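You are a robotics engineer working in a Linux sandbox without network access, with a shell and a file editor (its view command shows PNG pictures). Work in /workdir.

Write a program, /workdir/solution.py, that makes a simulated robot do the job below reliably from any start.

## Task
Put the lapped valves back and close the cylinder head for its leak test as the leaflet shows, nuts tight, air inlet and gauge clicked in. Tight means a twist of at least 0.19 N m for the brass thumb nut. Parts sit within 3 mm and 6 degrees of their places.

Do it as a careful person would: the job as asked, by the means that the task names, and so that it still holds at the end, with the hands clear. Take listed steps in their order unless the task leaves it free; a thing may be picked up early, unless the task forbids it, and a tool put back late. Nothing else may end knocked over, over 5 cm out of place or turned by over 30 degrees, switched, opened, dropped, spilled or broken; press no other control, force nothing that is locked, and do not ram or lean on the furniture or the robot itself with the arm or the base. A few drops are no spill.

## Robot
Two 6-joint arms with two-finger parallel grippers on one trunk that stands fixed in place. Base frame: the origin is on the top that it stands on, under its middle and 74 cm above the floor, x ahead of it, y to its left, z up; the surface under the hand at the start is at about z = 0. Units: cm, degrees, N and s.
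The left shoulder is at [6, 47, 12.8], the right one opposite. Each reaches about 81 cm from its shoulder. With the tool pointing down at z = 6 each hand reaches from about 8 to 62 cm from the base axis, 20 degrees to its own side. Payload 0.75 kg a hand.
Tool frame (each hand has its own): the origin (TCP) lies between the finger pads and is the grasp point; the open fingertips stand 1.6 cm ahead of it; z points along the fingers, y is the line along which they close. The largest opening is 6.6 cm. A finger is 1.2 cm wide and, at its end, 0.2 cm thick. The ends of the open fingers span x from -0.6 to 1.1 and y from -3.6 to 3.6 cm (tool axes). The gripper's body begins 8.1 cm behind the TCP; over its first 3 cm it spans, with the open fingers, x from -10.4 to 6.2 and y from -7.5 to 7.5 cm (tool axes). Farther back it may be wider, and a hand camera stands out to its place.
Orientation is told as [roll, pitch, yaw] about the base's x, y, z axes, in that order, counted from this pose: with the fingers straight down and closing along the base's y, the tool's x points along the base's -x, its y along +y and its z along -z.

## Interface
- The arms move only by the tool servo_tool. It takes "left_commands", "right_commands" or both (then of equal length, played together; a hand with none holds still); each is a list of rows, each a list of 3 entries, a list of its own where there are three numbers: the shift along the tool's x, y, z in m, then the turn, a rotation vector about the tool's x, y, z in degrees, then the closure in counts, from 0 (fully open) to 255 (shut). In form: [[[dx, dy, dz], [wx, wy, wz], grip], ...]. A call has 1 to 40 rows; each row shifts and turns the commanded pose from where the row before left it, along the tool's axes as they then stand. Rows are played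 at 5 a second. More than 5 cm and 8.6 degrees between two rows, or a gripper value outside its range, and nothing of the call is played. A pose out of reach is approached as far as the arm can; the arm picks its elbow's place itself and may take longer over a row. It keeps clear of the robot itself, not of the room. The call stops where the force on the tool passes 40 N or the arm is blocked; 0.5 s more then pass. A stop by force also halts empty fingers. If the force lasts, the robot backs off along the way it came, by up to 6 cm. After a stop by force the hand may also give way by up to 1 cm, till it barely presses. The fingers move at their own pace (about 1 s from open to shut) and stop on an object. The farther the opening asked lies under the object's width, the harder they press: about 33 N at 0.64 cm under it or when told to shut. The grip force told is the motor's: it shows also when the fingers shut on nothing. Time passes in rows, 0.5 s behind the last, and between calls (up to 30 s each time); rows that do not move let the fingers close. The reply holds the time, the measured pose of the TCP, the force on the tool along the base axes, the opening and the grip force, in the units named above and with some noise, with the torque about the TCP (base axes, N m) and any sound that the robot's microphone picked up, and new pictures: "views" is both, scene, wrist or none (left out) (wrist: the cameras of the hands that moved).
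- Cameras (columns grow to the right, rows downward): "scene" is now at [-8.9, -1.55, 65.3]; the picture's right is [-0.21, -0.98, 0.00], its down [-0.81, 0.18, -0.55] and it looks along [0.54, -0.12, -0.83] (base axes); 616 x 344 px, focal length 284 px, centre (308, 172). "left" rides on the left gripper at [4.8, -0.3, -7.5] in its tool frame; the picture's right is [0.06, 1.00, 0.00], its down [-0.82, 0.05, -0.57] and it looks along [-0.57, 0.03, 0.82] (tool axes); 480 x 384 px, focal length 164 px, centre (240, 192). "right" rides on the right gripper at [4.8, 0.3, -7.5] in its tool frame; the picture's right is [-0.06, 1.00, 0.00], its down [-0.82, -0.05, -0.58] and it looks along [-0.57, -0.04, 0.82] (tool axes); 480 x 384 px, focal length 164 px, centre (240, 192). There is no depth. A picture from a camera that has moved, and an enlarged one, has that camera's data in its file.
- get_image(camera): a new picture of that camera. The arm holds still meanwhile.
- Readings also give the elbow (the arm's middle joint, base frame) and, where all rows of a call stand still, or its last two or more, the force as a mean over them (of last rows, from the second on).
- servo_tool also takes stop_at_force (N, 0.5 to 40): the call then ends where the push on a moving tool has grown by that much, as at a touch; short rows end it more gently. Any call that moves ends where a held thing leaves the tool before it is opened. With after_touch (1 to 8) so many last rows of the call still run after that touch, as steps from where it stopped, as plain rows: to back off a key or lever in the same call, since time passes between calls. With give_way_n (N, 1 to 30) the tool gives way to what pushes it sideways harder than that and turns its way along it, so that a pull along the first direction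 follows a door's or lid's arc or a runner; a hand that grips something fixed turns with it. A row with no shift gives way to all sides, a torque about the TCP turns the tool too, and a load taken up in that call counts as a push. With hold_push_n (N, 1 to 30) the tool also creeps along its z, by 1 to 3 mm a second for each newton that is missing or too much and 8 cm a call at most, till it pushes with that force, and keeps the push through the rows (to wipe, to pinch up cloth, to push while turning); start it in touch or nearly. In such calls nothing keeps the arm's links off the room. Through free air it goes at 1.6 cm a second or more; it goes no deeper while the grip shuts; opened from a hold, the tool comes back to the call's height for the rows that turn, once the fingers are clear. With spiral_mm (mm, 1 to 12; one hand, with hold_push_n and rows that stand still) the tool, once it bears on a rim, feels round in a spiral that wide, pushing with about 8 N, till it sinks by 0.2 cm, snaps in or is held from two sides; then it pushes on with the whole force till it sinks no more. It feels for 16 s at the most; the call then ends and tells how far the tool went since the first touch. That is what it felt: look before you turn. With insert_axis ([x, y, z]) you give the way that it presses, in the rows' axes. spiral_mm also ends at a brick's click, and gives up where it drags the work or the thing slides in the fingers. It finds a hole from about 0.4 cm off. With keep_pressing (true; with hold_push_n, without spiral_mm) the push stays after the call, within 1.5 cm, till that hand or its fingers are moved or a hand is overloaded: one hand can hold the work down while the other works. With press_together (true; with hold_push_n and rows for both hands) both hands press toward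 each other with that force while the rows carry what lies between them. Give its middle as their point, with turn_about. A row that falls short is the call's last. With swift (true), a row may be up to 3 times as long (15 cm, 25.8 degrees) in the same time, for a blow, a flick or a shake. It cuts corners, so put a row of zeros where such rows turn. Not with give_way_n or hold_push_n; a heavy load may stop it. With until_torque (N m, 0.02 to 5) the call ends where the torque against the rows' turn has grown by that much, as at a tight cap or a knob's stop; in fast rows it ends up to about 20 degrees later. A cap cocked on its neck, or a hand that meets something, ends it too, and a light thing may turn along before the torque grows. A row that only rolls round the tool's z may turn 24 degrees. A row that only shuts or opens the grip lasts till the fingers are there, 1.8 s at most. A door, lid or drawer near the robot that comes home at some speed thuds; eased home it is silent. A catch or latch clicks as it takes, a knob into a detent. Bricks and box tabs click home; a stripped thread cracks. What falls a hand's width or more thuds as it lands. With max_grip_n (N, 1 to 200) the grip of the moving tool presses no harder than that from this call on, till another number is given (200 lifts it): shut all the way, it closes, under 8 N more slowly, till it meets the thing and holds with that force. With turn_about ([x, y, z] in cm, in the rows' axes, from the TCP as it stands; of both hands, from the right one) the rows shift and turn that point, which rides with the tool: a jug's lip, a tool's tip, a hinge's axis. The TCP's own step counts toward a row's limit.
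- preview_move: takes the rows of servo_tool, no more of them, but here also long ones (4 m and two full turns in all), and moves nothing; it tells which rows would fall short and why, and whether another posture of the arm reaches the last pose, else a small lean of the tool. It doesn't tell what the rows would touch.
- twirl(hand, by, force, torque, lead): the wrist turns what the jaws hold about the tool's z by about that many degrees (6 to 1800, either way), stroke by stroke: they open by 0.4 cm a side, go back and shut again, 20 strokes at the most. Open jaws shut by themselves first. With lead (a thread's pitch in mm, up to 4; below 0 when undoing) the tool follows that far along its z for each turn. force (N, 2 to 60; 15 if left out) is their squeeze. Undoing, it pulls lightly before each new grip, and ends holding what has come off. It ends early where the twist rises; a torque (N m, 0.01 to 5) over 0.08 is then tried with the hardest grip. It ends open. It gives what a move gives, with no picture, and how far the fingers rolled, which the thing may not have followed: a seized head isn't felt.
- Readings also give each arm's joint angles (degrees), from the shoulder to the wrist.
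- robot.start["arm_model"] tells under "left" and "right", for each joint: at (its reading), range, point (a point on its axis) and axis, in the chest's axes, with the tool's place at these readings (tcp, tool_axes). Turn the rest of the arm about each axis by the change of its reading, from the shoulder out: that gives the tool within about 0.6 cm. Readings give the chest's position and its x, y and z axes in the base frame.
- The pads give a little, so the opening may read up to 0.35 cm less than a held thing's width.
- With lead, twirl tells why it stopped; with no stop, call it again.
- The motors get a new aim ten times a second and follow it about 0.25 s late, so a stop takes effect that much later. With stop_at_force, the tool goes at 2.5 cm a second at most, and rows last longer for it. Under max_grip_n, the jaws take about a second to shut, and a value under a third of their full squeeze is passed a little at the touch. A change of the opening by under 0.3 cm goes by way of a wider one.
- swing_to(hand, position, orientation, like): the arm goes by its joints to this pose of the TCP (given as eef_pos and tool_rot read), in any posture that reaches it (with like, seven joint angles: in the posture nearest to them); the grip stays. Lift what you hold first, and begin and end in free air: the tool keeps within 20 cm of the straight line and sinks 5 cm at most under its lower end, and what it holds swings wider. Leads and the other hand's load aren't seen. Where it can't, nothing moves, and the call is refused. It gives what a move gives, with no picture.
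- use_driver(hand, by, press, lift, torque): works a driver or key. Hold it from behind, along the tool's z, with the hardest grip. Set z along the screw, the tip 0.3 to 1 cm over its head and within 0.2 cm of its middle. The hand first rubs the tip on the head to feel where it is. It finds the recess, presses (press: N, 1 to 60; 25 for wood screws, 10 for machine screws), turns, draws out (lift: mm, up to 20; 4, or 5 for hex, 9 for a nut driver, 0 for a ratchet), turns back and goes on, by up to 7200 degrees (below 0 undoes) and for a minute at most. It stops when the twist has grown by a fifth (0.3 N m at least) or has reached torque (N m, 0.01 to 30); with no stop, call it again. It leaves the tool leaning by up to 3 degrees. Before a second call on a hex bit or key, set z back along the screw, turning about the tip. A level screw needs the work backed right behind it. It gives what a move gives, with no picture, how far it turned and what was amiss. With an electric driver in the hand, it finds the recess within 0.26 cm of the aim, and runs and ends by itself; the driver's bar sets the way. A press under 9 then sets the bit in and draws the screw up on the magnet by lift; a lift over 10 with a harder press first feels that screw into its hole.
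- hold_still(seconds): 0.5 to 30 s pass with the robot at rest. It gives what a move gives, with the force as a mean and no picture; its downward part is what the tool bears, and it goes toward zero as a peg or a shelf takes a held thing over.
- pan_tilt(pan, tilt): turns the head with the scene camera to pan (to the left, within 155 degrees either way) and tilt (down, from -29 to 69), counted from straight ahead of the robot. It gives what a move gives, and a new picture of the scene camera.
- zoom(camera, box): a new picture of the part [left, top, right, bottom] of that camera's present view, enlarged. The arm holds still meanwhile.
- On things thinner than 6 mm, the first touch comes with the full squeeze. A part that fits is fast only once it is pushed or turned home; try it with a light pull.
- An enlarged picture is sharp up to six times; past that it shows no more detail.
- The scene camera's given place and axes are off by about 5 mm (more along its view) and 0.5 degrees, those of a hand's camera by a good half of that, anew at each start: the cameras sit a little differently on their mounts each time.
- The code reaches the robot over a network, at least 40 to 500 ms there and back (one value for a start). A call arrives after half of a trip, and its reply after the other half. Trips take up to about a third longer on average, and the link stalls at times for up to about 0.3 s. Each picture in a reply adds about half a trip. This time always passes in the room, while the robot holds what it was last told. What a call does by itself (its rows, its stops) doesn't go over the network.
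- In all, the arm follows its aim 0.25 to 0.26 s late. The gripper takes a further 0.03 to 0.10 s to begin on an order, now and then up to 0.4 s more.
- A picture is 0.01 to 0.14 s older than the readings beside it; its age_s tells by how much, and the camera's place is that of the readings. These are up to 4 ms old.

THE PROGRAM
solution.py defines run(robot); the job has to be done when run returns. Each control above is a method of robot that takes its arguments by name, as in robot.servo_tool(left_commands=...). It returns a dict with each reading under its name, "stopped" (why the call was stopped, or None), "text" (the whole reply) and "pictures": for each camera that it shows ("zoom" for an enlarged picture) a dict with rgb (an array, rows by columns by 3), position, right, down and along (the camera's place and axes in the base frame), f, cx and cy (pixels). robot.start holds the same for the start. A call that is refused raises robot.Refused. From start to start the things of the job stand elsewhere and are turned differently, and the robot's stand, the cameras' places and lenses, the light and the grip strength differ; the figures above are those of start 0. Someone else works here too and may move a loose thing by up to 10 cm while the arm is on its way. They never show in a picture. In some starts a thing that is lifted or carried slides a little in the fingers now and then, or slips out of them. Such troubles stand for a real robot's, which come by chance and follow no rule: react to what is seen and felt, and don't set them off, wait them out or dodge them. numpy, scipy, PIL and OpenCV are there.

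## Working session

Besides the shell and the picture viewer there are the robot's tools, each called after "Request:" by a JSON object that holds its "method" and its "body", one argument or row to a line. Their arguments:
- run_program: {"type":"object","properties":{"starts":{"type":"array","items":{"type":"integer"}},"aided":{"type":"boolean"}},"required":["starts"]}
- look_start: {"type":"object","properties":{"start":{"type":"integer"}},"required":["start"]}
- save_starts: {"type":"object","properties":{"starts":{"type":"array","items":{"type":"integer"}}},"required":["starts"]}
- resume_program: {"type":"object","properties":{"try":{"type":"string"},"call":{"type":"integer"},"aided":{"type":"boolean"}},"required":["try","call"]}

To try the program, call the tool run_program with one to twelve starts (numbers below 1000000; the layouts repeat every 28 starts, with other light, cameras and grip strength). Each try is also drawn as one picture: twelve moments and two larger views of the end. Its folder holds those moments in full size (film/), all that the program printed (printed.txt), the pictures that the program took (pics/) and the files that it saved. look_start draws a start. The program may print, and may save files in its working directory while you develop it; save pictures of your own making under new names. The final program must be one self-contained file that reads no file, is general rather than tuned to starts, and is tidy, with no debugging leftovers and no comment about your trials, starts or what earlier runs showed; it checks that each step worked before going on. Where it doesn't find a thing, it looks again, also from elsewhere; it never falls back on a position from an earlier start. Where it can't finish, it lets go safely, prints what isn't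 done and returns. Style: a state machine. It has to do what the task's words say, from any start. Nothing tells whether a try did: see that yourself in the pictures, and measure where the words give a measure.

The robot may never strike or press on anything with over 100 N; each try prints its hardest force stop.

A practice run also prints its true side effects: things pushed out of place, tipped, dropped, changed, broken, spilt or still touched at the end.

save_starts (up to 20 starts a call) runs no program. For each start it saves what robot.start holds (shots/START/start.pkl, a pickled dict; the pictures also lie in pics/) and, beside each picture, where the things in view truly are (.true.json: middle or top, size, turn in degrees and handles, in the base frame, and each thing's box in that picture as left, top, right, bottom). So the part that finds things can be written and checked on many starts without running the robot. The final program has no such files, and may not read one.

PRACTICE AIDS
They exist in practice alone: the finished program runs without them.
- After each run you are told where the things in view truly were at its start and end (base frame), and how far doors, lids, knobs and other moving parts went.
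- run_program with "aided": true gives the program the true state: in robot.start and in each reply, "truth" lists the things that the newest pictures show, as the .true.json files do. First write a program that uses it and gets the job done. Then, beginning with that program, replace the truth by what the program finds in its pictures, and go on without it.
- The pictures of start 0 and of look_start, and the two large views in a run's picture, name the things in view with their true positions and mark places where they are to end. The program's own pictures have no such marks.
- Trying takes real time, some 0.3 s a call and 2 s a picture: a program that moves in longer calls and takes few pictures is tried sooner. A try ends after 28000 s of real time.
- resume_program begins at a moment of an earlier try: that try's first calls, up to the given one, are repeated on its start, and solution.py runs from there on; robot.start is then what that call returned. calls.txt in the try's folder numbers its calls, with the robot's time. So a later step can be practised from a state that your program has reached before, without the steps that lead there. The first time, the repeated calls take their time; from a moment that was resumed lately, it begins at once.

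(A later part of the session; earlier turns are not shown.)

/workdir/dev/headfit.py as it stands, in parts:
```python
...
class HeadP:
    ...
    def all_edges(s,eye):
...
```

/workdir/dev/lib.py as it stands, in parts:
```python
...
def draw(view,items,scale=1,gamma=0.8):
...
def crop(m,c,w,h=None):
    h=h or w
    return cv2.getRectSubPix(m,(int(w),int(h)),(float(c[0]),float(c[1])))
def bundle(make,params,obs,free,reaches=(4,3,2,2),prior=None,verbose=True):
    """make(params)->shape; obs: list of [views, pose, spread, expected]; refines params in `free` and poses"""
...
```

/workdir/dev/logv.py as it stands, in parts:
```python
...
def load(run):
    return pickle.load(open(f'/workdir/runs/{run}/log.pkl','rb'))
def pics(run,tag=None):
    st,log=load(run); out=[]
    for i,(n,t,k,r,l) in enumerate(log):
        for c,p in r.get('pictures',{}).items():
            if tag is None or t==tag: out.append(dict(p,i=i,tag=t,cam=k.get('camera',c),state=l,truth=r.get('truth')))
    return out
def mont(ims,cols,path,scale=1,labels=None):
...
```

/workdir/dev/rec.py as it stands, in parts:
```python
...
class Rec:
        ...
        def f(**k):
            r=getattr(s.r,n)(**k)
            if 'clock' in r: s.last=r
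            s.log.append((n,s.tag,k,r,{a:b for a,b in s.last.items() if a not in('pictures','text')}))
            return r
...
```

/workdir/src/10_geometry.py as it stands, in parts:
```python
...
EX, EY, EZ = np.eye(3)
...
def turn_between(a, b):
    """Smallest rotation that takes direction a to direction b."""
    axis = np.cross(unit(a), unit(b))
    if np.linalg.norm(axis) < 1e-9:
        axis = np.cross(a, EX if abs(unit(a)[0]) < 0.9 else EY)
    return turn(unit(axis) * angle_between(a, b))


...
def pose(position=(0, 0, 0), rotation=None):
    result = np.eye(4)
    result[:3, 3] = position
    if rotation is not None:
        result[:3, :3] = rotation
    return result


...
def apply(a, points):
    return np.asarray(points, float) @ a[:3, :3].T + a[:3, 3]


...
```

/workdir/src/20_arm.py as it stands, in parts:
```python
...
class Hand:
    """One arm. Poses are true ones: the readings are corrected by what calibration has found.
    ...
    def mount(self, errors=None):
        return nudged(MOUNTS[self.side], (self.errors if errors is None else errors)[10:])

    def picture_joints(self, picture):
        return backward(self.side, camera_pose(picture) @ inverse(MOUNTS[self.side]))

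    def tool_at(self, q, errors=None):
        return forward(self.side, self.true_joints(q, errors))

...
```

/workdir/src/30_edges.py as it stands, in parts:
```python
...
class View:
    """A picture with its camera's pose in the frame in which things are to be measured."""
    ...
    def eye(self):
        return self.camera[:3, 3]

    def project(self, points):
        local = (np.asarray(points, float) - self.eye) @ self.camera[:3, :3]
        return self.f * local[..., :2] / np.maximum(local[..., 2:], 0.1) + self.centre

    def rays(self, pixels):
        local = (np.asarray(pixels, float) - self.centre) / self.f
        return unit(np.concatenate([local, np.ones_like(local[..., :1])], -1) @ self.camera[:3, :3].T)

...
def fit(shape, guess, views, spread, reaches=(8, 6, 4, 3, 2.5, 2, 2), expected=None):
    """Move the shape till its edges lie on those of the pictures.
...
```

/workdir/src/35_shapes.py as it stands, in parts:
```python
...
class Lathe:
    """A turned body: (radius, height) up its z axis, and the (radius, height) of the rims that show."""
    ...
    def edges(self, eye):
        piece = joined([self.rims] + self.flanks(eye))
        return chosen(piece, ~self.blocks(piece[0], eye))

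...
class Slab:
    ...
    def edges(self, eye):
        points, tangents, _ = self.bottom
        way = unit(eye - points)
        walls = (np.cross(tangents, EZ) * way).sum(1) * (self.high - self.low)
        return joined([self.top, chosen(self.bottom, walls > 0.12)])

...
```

```bash
cd /workdir && cat dev/x.sh dev/rec.py dev/lib.py dev/logv.py dev/truth.py dev/e2.py
```

```text
#!/bin/bash
# build an experiment: src + recorder + given file
cd /workdir; (for f in src/*.py; do cat $f; echo; echo; done; cat dev/rec.py; cat $1) > solution.py; python3 -m py_compile solution.py
import pickle, time
np.set_printoptions(precision=2,suppress=True,linewidth=160)
class Rec:
    def __init__(s,robot): s.r=robot; s.log=[]; s.start=robot.start; s.Refused=robot.Refused; s.last=robot.start; s.tag=None; s.extra={}
    def __getattr__(s,n):
        def f(**k):
            r=getattr(s.r,n)(**k)
            if 'clock' in r: s.last=r
            s.log.append((n,s.tag,k,r,{a:b for a,b in s.last.items() if a not in('pictures','text')}))
            return r
        return f
    def zoomat(s,cam,c,z,tag=None):
        W,H=(616,344) if cam=='scene' else (480,384)
        w=W/z;h=H/z; s.tag=tag
        x=min(max(c[0]-w/2,0),W-w);y=min(max(c[1]-h/2,0),H-h)
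        r=s.zoom(camera=cam,box=[x,y,min(x+w,W),min(y+h,H)])['pictures']['zoom']; s.tag=None
        return r
    def save(s): pickle.dump((s.start,s.log),open('log.pkl','wb')); pickle.dump(s.extra,open('extra.pkl','wb'))
def tool_pose(p,r): return pose(p,Rotation.from_euler('xyz',r,degrees=True).as_matrix()@TOOL_DOWN)
def jmove(H,T):
    q=H.joints_for(T); n=int(np.abs(q-H.q).max()/6)+1
    return H.follow([H.q+(q-H.q)*k/n for k in range(1,n+1)])
import glob,sys
sys.path.insert(0,'/workdir/dev')
from logv import *
from truth import truth
import json,time
np.set_printoptions(precision=2,suppress=True,linewidth=170)
for _f in sorted(glob.glob('/workdir/src/*.py')): exec(compile(open(_f).read(),_f,'exec'))
def draw(view,items,scale=1,gamma=0.8):
    m=(255*(view.rgb/255.)**gamma).astype(np.uint8)
    m[view.hidden>0]=(m[view.hidden>0]*0.7+np.array([0,0,50])).astype(np.uint8)
    m=cv2.resize(m,None,fx=scale,fy=scale,interpolation=cv2.INTER_CUBIC)
    cols=[(0,255,0),(255,0,255),(0,255,255),(255,255,0),(255,0,0)]
    for k,(shape,T) in enumerate(items):
        for u in outline(shape,T,view)[1]:
            cv2.circle(m,tuple(int(v) for v in np.rint(((u+.5)*scale-.5)*16)),12,cols[k%5],-1,cv2.LINE_AA,4)
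    return m
def crop(m,c,w,h=None):
    h=h or w
    return cv2.getRectSubPix(m,(int(w),int(h)),(float(c[0]),float(c[1])))
def bundle(make,params,obs,free,reaches=(4,3,2,2),prior=None,verbose=True):
    """make(params)->shape; obs: list of [views, pose, spread, expected]; refines params in `free` and poses"""
    params=dict(params); p0=dict(params)
    for reach in reaches:
        shape=make(params); n=len(free)
        H=np.diag([1/(prior or {}).get(k,0.2)**2 for k in free]); b=H@np.array([p0[k]-params[k] for k in free])
        alts=[make({**params,k:params[k]+1e-3}) for k in free]; sh=[]
        for o in obs:
            views,T,spread,exp=o
            T,share=fit(shape,T,views,spread,(reach,reach),exp); o[1]=T; sh.append(share)
            A=np.zeros((n+6,n+6)); g=np.zeros(n+6)
            for v in views:
                pts,pix,nor,sg=outline(shape,T,v)
                if len(pts)==0: continue
                off,w,J=edge_terms(shape,T,v,reach)
                eye=apply(inverse(T),v.eye)
                allp=shape.all_edges(eye)[0]; idx=[np.abs(allp-p).sum(1).argmin() for p in pts]
                Jp=np.stack([((v.project(apply(T,a.all_edges(eye)[0][idx]))-pix)*nor).sum(1)/1e-3 for a in alts],1)
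                w=w/(1+(off/(0.4*reach))**2)**2; JJ=np.hstack([Jp,J])
                A+=JJ.T@(w[:,None]*JJ); g+=JJ.T@(w*off)
            K=np.diag(1/np.array(spread,float)**2); A[n:,n:]+=K; g[n:]+=K@difference(T,exp)
            Ci=np.linalg.inv(A[n:,n:]); H+=A[:n,:n]-A[:n,n:]@Ci@A[n:,:n]; b+=g[:n]-A[:n,n:]@Ci@g[n:]
        d=np.linalg.solve(H,b)
        for k,x in zip(free,d): params[k]+=x
        if verbose: print('reach',reach,'share %.3f'%np.mean(sh),'max step %.3f'%np.abs(d).max())
    return params,dict(zip(free,np.sqrt(np.diag(np.linalg.inv(H)))))
import pickle,sys,numpy as np
from PIL import Image,ImageDraw
def load(run):
    return pickle.load(open(f'/workdir/runs/{run}/log.pkl','rb'))
def pics(run,tag=None):
    st,log=load(run); out=[]
    for i,(n,t,k,r,l) in enumerate(log):
        for c,p in r.get('pictures',{}).items():
            if tag is None or t==tag: out.append(dict(p,i=i,tag=t,cam=k.get('camera',c),state=l,truth=r.get('truth')))
    return out
def mont(ims,cols,path,scale=1,labels=None):
    ims=[Image.fromarray(m) if isinstance(m,np.ndarray) else m for m in ims]
    ims=[m.resize((int(m.width*scale),int(m.height*scale)),Image.LANCZOS) for m in ims]
    w=max(m.width for m in ims);h=max(m.height for m in ims)
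    W=Image.new('RGB',(w*cols,h*((len(ims)+cols-1)//cols)))
    for i,m in enumerate(ims):
        ImageDraw.Draw(m).text((2,2),str(labels[i] if labels else i),fill=(255,255,0))
        W.paste(m,((i%cols)*w,(i//cols)*h))
    W.save(path)
import cv2
def grid(rgb,scale=2,step=40,gamma=0.7):
    m=(255*(rgb/255.)**gamma).astype(np.uint8)
    m=cv2.resize(m,None,fx=scale,fy=scale,interpolation=cv2.INTER_CUBIC)
    for x in range(0,rgb.shape[1],step):
        for y in range(0,rgb.shape[0],step):
            cv2.drawMarker(m,(int(x*scale),int(y*scale)),(0,255,255),cv2.MARKER_CROSS,5,1)
        cv2.putText(m,str(x),(int(x*scale)+2,20),0,0.4,(0,255,0),1)
    for y in range(0,rgb.shape[0],step): cv2.putText(m,str(y),(2,int(y*scale)-2),0,0.4,(0,255,0),1)
    return m
def ortho(p,z,x0,x1,y0,y1,res,M=None):
    """top view, x up, y left; M maps model->world (R,t)"""
    xs=np.arange(x1,x0,-1/res); ys=np.arange(y1,y0,-1/res)
    X=np.stack(np.broadcast_arrays(xs[:,None],ys[None,:],z),-1)
    if M is not None: X=X@M[0].T+M[1]
    d=X-p['position']; w=d@p['along']
    u=p['cx']+p['f']*(d@p['right'])/w-.5; v=p['cy']+p['f']*(d@p['down'])/w-.5
    return cv2.remap(p['rgb'],u.astype(np.float32),v.astype(np.float32),cv2.INTER_CUBIC)
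def ogrid(m,x1,y1,res,gamma=0.7,step=1):
    m=(255*(m/255.)**gamma).astype(np.uint8)
    for i in np.arange(0,m.shape[0]/res,step):
        cv2.putText(m,'%g'%(x1-i),(0,int(i*res)),0,0.35,(0,255,0),1)
        for j in np.arange(0,m.shape[1]/res,step): cv2.drawMarker(m,(int(j*res),int(i*res)),(0,255,255),cv2.MARKER_CROSS,4,1)
    for j in np.arange(0,m.shape[1]/res,step): cv2.putText(m,'%g'%(y1-j),(int(j*res),10),0,0.35,(0,255,0),1)
    return m
import json,pickle,glob
def truth(s):
    out={}
    for c in ('scene','right','left'):
        for x in json.load(open(f'/workdir/shots/{s}/pics/000_{c}.true.json'))['things']:
            out[(x['name'],tuple(x.get('centre',x.get('top',[]))))]=x
    return list(out.values())
def run(robot):
    rb=Rec(robot); H=Hand(rb,'right'); rng=np.random.default_rng(2); data=[]
    H.errors[:6]=[-0.39,-0.1,-0.51,1.62,-1.75,-3.55]
    W=np.array([0.2,0.65,0.5,0.3,0.25,0.3]); C=np.array([0,-0.65,-0.3,0.2,0,0])
    def snap(tag,goal):
        q1=H.q.copy(); H.note(rb.hold_still(seconds=.5),False); q2=H.q.copy()
        p=rb.zoomat('right',(250,140),2.2,'H'); data.append((tag,goal,H.command.copy(),q1,q2,H.picture_joints(p),np.delete(H.reply['right_joint angles'],2)))
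    try:
        T0=tool_pose([30,-13,17],[0,0,0]); jmove(H,T0)
        for i in range(12):
            T=nudged(T0,rng.uniform(-1,1,6)*[1,1,1,3,3,10]); goal=H.joints_for(T); H.line(T,1.0); snap('line',goal)
            if i%3==0:
                way=np.array([1,1,1,1,-1,1]); cmd=goal+C+way*W
                for k in range(4):
                    back=cmd-way*(2*W+0.5)
                    H.play([back,back,back,cmd-way*.5,cmd-way*.25,cmd,cmd],learn=False); snap('back',goal); cmd=cmd+goal-H.q
            else:
                cmd=goal+C
                for k in range(4):
                    amps=np.linspace(2.2,0.9,8) if i%3==1 else np.linspace(3,1.0,12)
                    seq=[cmd+W*a*(-1)**n for n,a in enumerate(amps) for _ in range(2 if i%3==1 else 1)]
                    H.play(seq+[cmd],learn=False); snap('dith%d'%(i%3),goal); cmd=cmd+goal-H.q
        rb.extra['d']=data
        jmove(H,tool_pose([26,-13,24],[0,0,0]))
        things=[('lv',[8.8,-13.3,.7],[(0,0,30),(0,0,120),(0,0,-60)],4.5),('sv',[13.6,-4,.6],[(0,0,-20),(0,0,70),(0,0,-110)],4.5),('nut',[7.1,-30.8,1.6],[(0,0,90),(0,25,90),(0,-25,90)],3),
          ('dowel',[14.8,-15.7,1],[(0,0,90),(0,-25,90),(0,-25,0)],2),('gauge',[19.7,-21.6,2.5],[(0,0,30),(0,-25,30),(0,-35,60)],4),('inlet',[37,-26.7,2.2],[(0,0,90),(0,-25,90),(0,-25,150)],3),
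          ('plate',[44.9,-36.4,1.4],[(0,0,0),(0,0,90),(0,0,170),(0,0,-80)],7.5),('seal',[37.5,8.8,1.4],[(0,-25,60),(25,0,150),(-25,0,-30)],7.5),('vblock',[24.8,6.5,1.6],[(0,-20,70),(20,0,160)],9),('nboard',[27.3,-34.6,.9],[(0,0,0),(0,0,90),(0,0,170)],10)]
        for name,X,oris,rad in things:
            for o in oris:
                T=tool_pose([0,0,0],o); T[:3,3]=np.array(X)-T[:3,:3]@[-2.5,0,8 if rad<7 else 12]
                T[2,3]=max(T[2,3],11)
                if joint_margin(H.joints_for(T))<0: print('skip',name,o); continue
                up=H.tool; up[2,3]=20; H.line(up); U=T.copy(); U[2,3]=20
                if joint_margin(H.joints_for(U))>0: jmove(H,U)
                jmove(H,T); H.note(rb.hold_still(seconds=.5),False)
                cam=H.tool@H.mount(); d=apply(inverse(cam),X)
                rb.zoomat('right',164.5*d[:2]/d[2]+[240,192],min(6,max(1.2,d[2]/rad*1.1)),name)
    finally: rb.save()
```

View /workdir/start0/pics/000_scene.png

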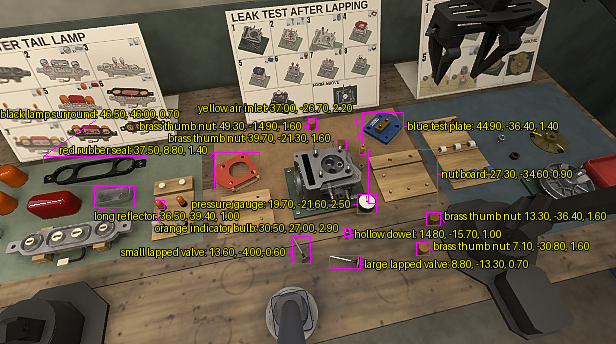

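```bash
cd /workdir && ls runs runs/010_start0 v shots/0 shots/0/pics; cat shots/0/pics/000_scene.true.json | head -c 5000; cat runs/010_start0/calls.txt | head -5
```

```text
runs:
003_start0
004_start0
005_start7
006_start0
007_start0
008_start0
009_start0
010_start0

runs/010_start0:
calls.txt
extra.pkl
film
film.png
log.pkl
pics
printed.txt
solution.py

shots/0:
pics
start.pkl

shots/0/pics:
000_left.json
000_left.png
000_left.true.json
000_right.json
000_right.png
000_right.true.json
000_scene.json
000_scene.png
000_scene.true.json

v:
a.png
b.png
s0.png
s10.png
s20.png
{"time_s": 0.0, "things": [{"name": "large lapped valve", "centre": [8.8, -13.3, 0.7], "size": [2.5, 2.5, 6.8], "yaw": -26.0, "tilt": 82, "foot_top_z": [-1.2, 2.7], "box": [329, 255, 360, 268]}, {"name": "small lapped valve", "centre": [13.6, -4.0, 0.6], "size": [2.1, 2.1, 6.8], "yaw": -72.0, "tilt": 83, "foot_top_z": [-1.0, 2.3], "box": [292, 236, 310, 263]}, {"name": "hollow dowel", "centre": [14.8, -15.7, 1.0], "size": [1.2, 1.2, 2.0], "yaw": 46.0, "tilt": 0, "foot_top_z": [0.0, 2.0], "box": [344, 228, 350, 236]}, {"name": "hollow dowel", "centre": [31.6, -24.6, 1.0], "size": [1.2, 1.2, 2.0], "yaw": 115.0, "tilt": 0, "foot_top_z": [0.0, 2.0]}, {"name": "red rubber seal", "centre": [37.5, 8.8, 1.4], "size": [10.8, 8.7, 0.3], "yaw": -70.0, "tilt": 0, "foot_top_z": [1.2, 1.5], "box": [214, 152, 259, 189]}, {"name": "blue test plate", "centre": [44.9, -36.4, 1.4], "size": [10.8, 8.7, 2.8], "yaw": 127.0, "tilt": 0, "foot_top_z": [0.0, 2.8], "box": [362, 112, 403, 145]}, {"name": "brass thumb nut", "centre": [7.1, -30.8, 1.6], "size": [2.4, 2.4, 3.2], "yaw": -78.0, "tilt": 0, "foot_top_z": [0.0, 3.2], "box": [416, 242, 429, 255]}, {"name": "brass thumb nut", "centre": [13.3, -36.4, 1.6], "size": [2.4,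 2.4, 3.2], "yaw": 76.0, "tilt": 0, "foot_top_z": [0.0, 3.2], "box": [426, 212, 440, 225]}, {"name": "brass thumb nut", "centre": [49.3, -14.9, 1.6], "size": [2.4, 2.4, 3.2], "yaw": -113.0, "tilt": 0, "foot_top_z": [0.0, 3.2], "box": [308, 118, 316, 131]}, {"name": "brass thumb nut", "centre": [39.7, -21.3, 1.6], "size": [2.4, 2.4, 3.2], "yaw": -100.0, "tilt": 0, "foot_top_z": [0.0, 3.2], "box": [337, 139, 346, 149]}, {"name": "yellow air inlet", "centre": [37.0, -26.7, 2.2], "size": [1.4, 1.4, 4.3], "yaw": 5.0, "tilt": 0, "foot_top_z": [0.0, 4.3], "box": [359, 143, 365, 154]}, {"name": "pressure gauge", "centre": [19.7, -21.6, 2.5], "size": [4.2, 4.2, 5.0], "yaw": 121.0, "tilt": 0, "foot_top_z": [0.0, 5.0], "box": [357, 194, 376, 213]}, {"name": "long reflector", "centre": [36.5, 39.4, 1.0], "size": [8.4, 3.6, 2.0], "yaw": -90.0, "tilt": 0, "foot_top_z": [0.0, 2.0], "box": [94, 186, 134, 207]}, {"name": "nut board", "centre": [27.3, -34.6, 0.9], "size": [14.2, 13.6, 1.7], "yaw": -90.0, "tilt": 0, "foot_top_z": [0.0, 1.7], "box": [368, 149, 437, 203]}, {"name": "orange indicator bulb", "centre": [30.5, 27.0, 2.9], "size": [1.5, 1.5, 3.7], "yaw": -90.0, "tilt": 0, "foot_top_z": [1.0, 4.7], "box": [155, 200, 164, 209]}, {"name": "black lamp surround", "centre": [46.5, 46.0, 0.7], "size": [26.1, 5.7, 1.4], "yaw": -90.0, "tilt": 0, "foot_top_z": [0.0, 1.4], "box": [43, 156, 147, 185]}]}1 3.0 s servo_tool
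2 4.3 s servo_tool
3 5.4 s hold_still
4 5.4 s zoom
5 7.4 s servo_tool
```

```bash
cd /workdir && python3 -c "
import sys; sys.path.insert(0,'dev')
from logv import *
ps=[p for p in pics('010_start0') if p['tag'] in ('lv','sv','nut','dowel','gauge','inlet')]
mont([(255*(p['rgb']/255.)**.75).astype(np.uint8) for p in ps],6,'v/a.png',0.66,[p['tag']+str(i) for i,p in enumerate(ps)])
ps=[p for p in pics('010_start0') if p['tag'] in ('plate','seal','vblock','nboard')]
mont([(255*(p['rgb']/255.)**.75).astype(np.uint8) for p in ps],4,'v/b.png',0.9,[p['tag']+str(i) for i,p in enumerate(ps)])
"
```

```text
(no output)
```

View /workdir/v/a.png

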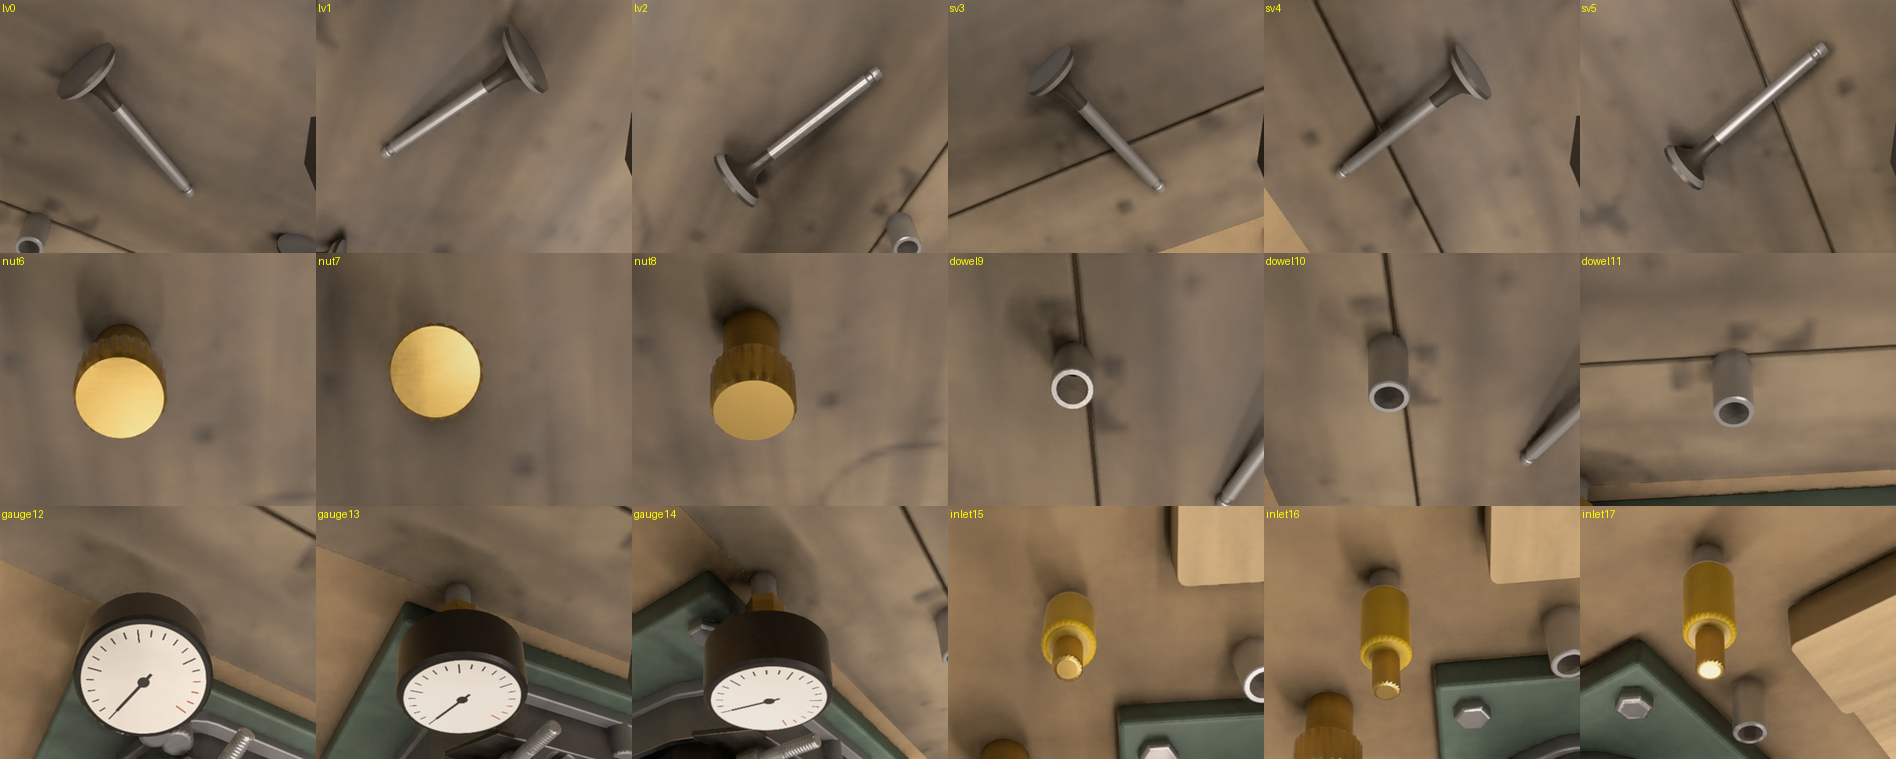

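View /workdir/v/b.png

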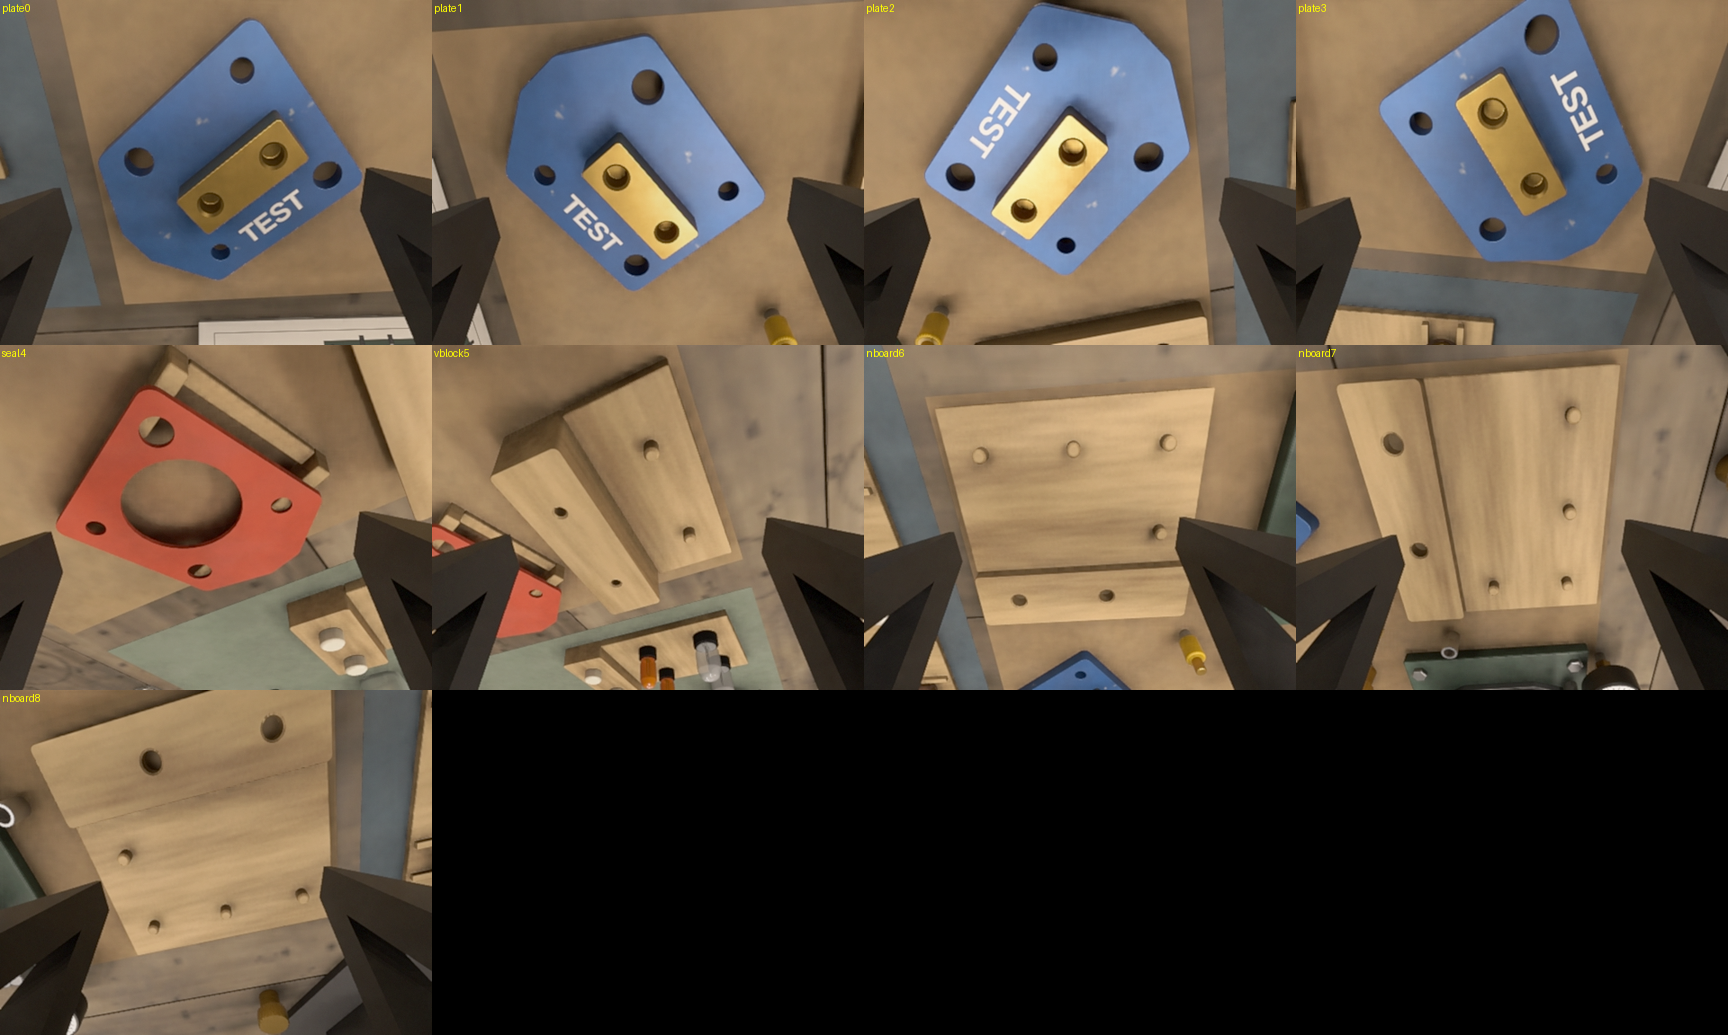

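```bash
cd /workdir && python3 - <<'E'
import re
s=open('dev/lib.py').read()
s=s.replace("""                allp=shape.all_edges(eye)[0]; idx=[np.abs(allp-p).sum(1).argmin() for p in pts]
                Jp=np.stack([((v.project(apply(T,a.all_edges(eye)[0][idx]))-pix)*nor).sum(1)/1e-3 for a in alts],1)
""","""                cols=[]
                for a in alts:
                    ap=a.edges(eye)[0]; D=((ap[None]-pts[:,None])**2).sum(-1); idx=D.argmin(1)
                    cols.append(((v.project(apply(T,ap[idx]))-pix)*nor).sum(1)/1e-3*(D.min(1)<(4e-3)**2))
                Jp=np.stack(cols,1)
""")
s+='''
class _R: pass
def hand_for(run,side='right',errors=None):
    r=_R(); r.start=load(run)[0]; H=Hand(r,side)
    if errors is not None: H.errors[:]=errors
    return H
E0=np.r_[-0.39,-0.1,-0.51,1.62,-1.75,-3.55,0,0,0,0,.08,.29,-.1,0,0,0]
def wview(H,p): return View(p,H.tool_at(H.picture_joints(p))@H.mount())
def along(p,axis): return pose(p,turn_between(EZ,axis))
'''
open('dev/lib.py','w').write(s)
E
cat > dev/m1.py <<'E'
from lib import *
H=hand_for('010_start0',errors=E0)
def tri(vs,px):
    A=np.zeros((3,3));b=np.zeros(3)
    for v,u in zip(vs,px):
        d=v.rays(np.array(u,float)); P=np.eye(3)-np.outer(d,d); A+=P;b+=P@v.eye
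    return np.linalg.solve(A,b)
V={t:[wview(H,p) for p in pics('010_start0',t)] for t in ('lv','sv','nut','dowel','gauge','inlet','plate','seal','vblock','nboard')}
def px(col,row,x,y): return [(x-316*col)/.66,(y-253*row)/.66]
if __name__=='__main__':
    print('lv tip',tri(V['lv'],[px(0,0,191,193),px(1,0,383,154),px(2,0,879,71)]),'head',tri(V['lv'],[px(0,0,84,68),px(1,0,527,58),px(2,0,735,183)]))
    print('sv tip',tri(V['sv'],[px(3,0,1163,189),px(4,0,1339,175),px(5,0,1825,46)]),'head',tri(V['sv'],[px(3,0,1049,69),px(4,0,1472,70),px(5,0,1682,170)]))
    print('nut top',tri(V['nut'],[px(0,1,120,397),px(1,1,435,371),px(2,1,754,410)]))
    print('dowel top',tri(V['dowel'],[px(3,1,1072,388),px(4,1,1389,397),px(5,1,1734,411)]))
    print('gauge top',tri(V['gauge'],[px(0,2,143,682),px(1,2,462,700),px(2,2,769,701)]))
    print('inlet top',tri(V['inlet'],[px(3,2,1068,667),px(4,2,1386,690),px(5,2,1710,669)]))
    ims=[crop(V['lv'][2].rgb,(250,200),320,260),crop(V['sv'][2].rgb,(250,170),320,260),crop(V['nut'][2].rgb,(190,180),320,260),crop(V['inlet'][1].rgb,(190,190),320,260),crop(V['gauge'][2].rgb,(200,210),320,260),crop(V['dowel'][1].rgb,(190,180),320,260)]
    mont([(255*(m/255.)**.6).astype(np.uint8) for m in ims],3,'/workdir/v/a.png',2)
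E
cd dev && python3 m1.py
```

```text
lv tip [ 11.15 -10.31   0.12] head [  8.   -16.39   1.18]
sv tip [17.53 -2.97  0.1 ] head [10.94 -4.99  0.95]
nut top [  7.96 -30.79   3.08]
dowel top [ 15.58 -15.67   1.89]
gauge top [ 20.47 -21.61   5.08]
inlet top [ 37.86 -26.52   4.45]
```

View /workdir/v/a.png

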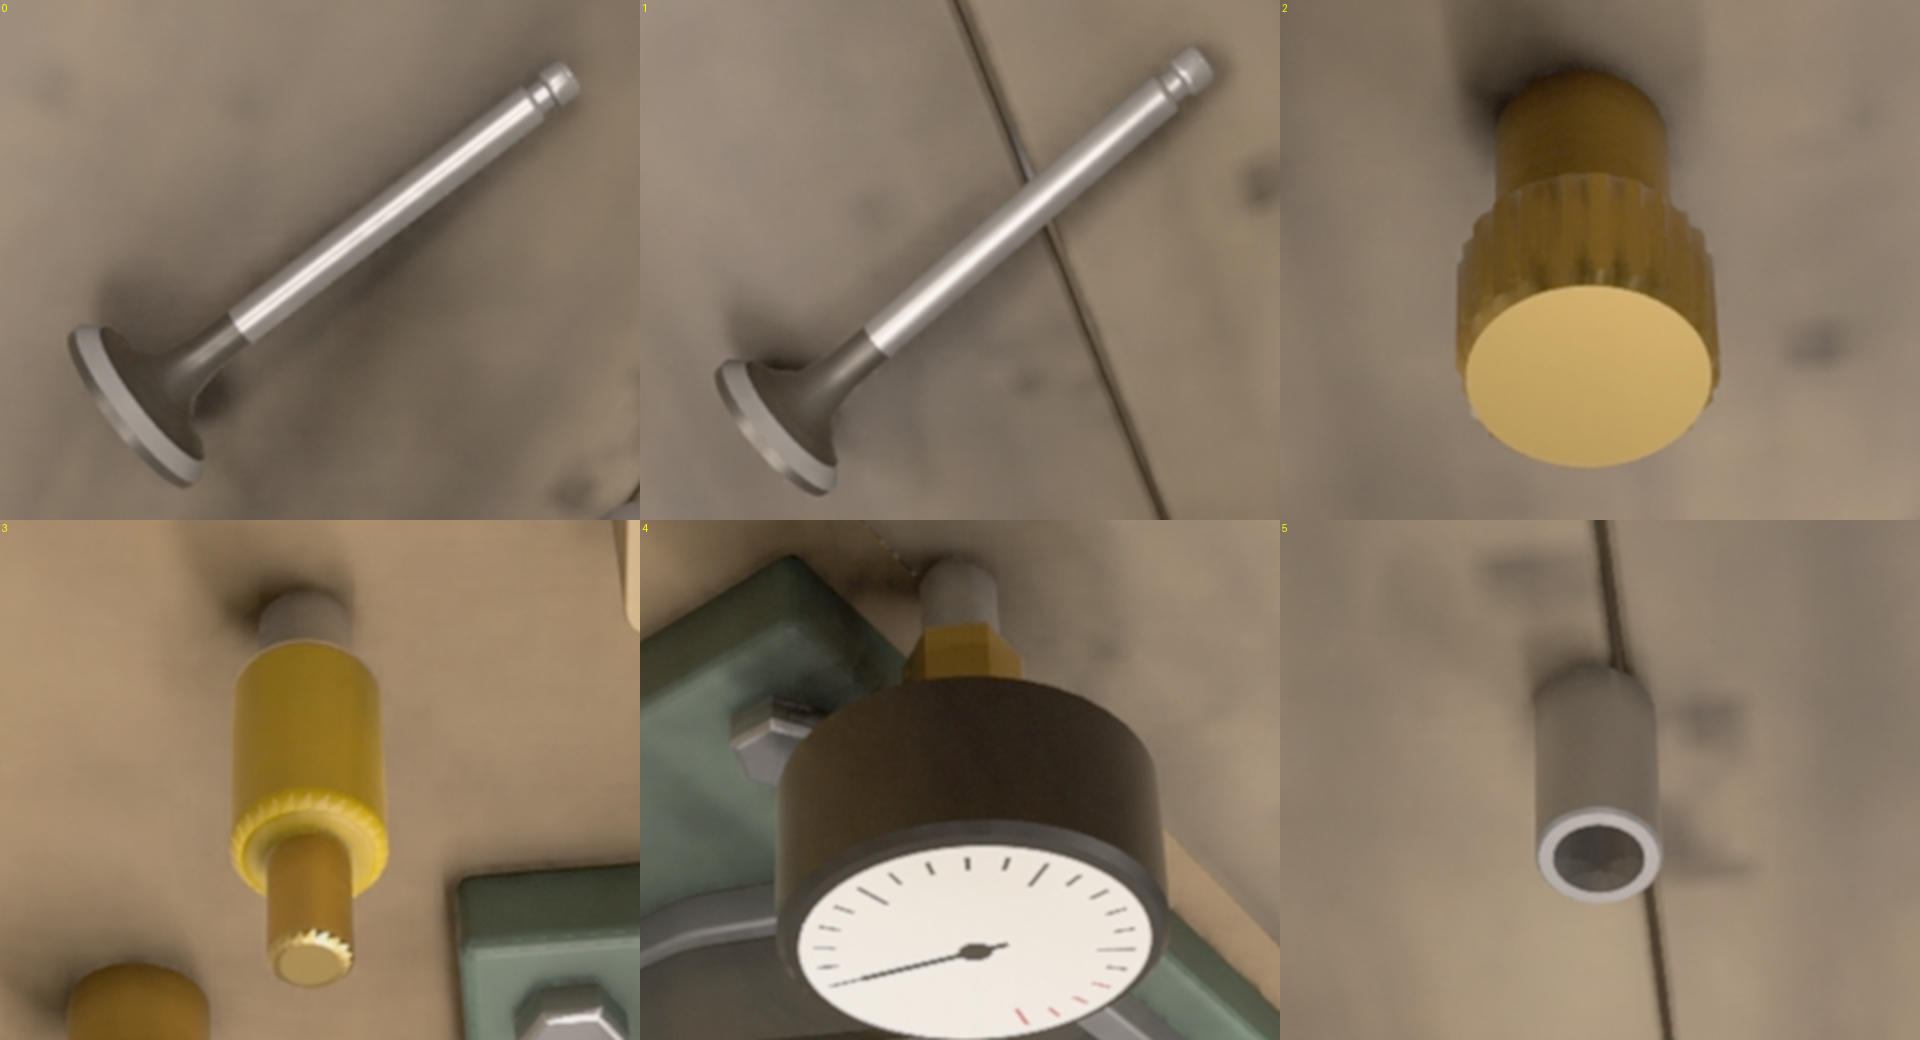

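```bash
cd /workdir/dev && cat > m2.py <<'E'
from m1 import *
def valve(p): return Lathe([(p['s']-.04,0),(p['s'],.05),(p['s'],p['d']),(p['s'],5.5),(p['r1'],5.9),(p['r2'],6.2),(p['r3'],p['z3']),(p['R'],p['z4']),(p['R'],6.8)],[(p['s']-.03,0),(p['s'],p['d']),(p['r3'],p['z3']),(p['R'],p['z4']),(p['R'],6.8)],0.12)
def nut(p): return Lathe([(p['b'],0),(p['b'],p['z1']),(p['R'],p['z1']),(p['R'],3.1),(p['t'],3.2)],[(p['b'],0),(p['R'],p['z1']),(p['t'],3.2)])
def dowel(p): return Lathe([(p['R'],0),(p['R'],2)],[(p['R'],0),(p['R'],2),(p['i'],2)],.1)
def inlet(p): return Lathe([(p['s'],0),(p['s'],p['z1']),(p['R'],p['z1']),(p['R'],p['z2']),(p['n'],p['z2']),(p['n'],4.3)],[(p['s'],0),(p['R'],p['z1']),(p['R'],p['z2']),(p['n'],p['z2']),(p['n'],4.3)],.1)
def gauge(p): return Lathe([(p['s'],0),(p['s'],p['z1']),(p['h'],p['z1']),(p['h'],p['z2']),(p['R'],p['z2']),(p['R'],p['z3']),(p['d'],5)],[(p['s'],0),(p['h'],p['z1']),(p['R'],p['z2']),(p['R'],p['z3']),(p['d'],5)])
def ax(a,b): a=np.array(a);return along(a,np.array(b)-a)
jobs=[('lv',valve,dict(s=.25,d=5.05,r1=.36,r2=.6,r3=1.05,z3=6.47,R=1.25,z4=6.67),ax([11.15,-10.31,.12],[8,-16.39,1.18])),
('sv',valve,dict(s=.25,d=5.05,r1=.34,r2=.52,r3=.85,z3=6.47,R=1.05,z4=6.67),ax([17.53,-2.97,.1],[10.94,-4.99,.95])),
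('nut',nut,dict(b=.85,z1=1.6,R=1.2,t=1.1),pose([7.96,-30.79,-.12])),
('dowel',dowel,dict(R=.6,i=.44),pose([15.58,-15.67,-.11])),
('inlet',inlet,dict(s=.45,z1=1.1,R=.7,z2=3.1,n=.37),pose([37.86,-26.52,.15])),
('gauge',gauge,dict(s=.45,z1=1.2,h=.7,z2=2.8,R=2.1,z3=4.9,d=1.88),pose([20.47,-21.61,.08]))]
ims=[]
for t,mk,p,T in jobs:
    T,sh=fit(mk(p),T,V[t],[.3,.3,.3,1,1,.01]); 
    obs=[[[v],T,[.05,.05,.05,.5,.5,.01],T] for v in V[t]]
    p,sd=bundle(mk,p,obs,list(p),reaches=(8,6,4,3,2,2),verbose=False)
    print(t,T[:3,3],T[:3,2],' '.join('%s=%.3f(%.3f)'%(k,p[k],sd[k]) for k in p),[round(fit(mk(p),o[1],o[0],o[2],(2,2))[1],2) for o in obs])
    for o in obs[1:]:
        c=o[0][0].project(apply(o[1],[0,0,mk(p).heights[-1]*.6]))
        ims.append(crop(draw(o[0][0],[(mk(p),o[1])],1.5,.6),c*1.5,450,420))
mont(ims,4,'/workdir/v/a.png')
E
python3 m2.py
```

```text
lv [ 11.15 -10.35   0.17] [-0.45 -0.88  0.15] s=0.206(0.004) d=4.987(0.020) r1=0.303(0.014) r2=0.419(0.035) r3=1.083(0.014) z3=6.441(0.007) R=1.266(0.006) z4=6.655(0.006) [0.37, 0.66, 0.39]
sv [17.5  -3.05  0.14] [-0.95 -0.28  0.13] s=0.242(0.002) d=5.018(0.028) r1=0.319(0.012) r2=0.450(0.044) r3=0.882(0.018) z3=6.444(0.010) R=1.057(0.007) z4=6.654(0.006) [0.46, 0.65, 0.29]
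nut [  8.03 -30.75  -0.07] [-0.02 -0.02  1.  ] b=0.865(0.006) z1=1.837(0.016) R=1.222(0.004) t=1.132(0.003) [0.75, 0.9, 0.66]
dowel [ 15.64 -15.76  -0.05] [-0.01  0.    1.  ] R=0.600(0.002) i=0.452(0.006) [0.25, 0.44, 0.63]
inlet [ 37.92 -26.49   0.11] [-0.01 -0.    1.  ] s=0.454(0.007) z1=1.126(0.014) R=0.706(0.002) z2=3.083(0.010) n=0.376(0.002) [0.66, 0.61, 0.62]
gauge [ 20.55 -21.61   0.09] [-0.02 -0.    1.  ] s=0.458(0.006) z1=1.060(0.041) h=0.613(0.030) z2=3.066(0.022) R=2.137(0.004) z3=4.853(0.004) d=1.907(0.004) [0.78, 0.68, 0.62]
```

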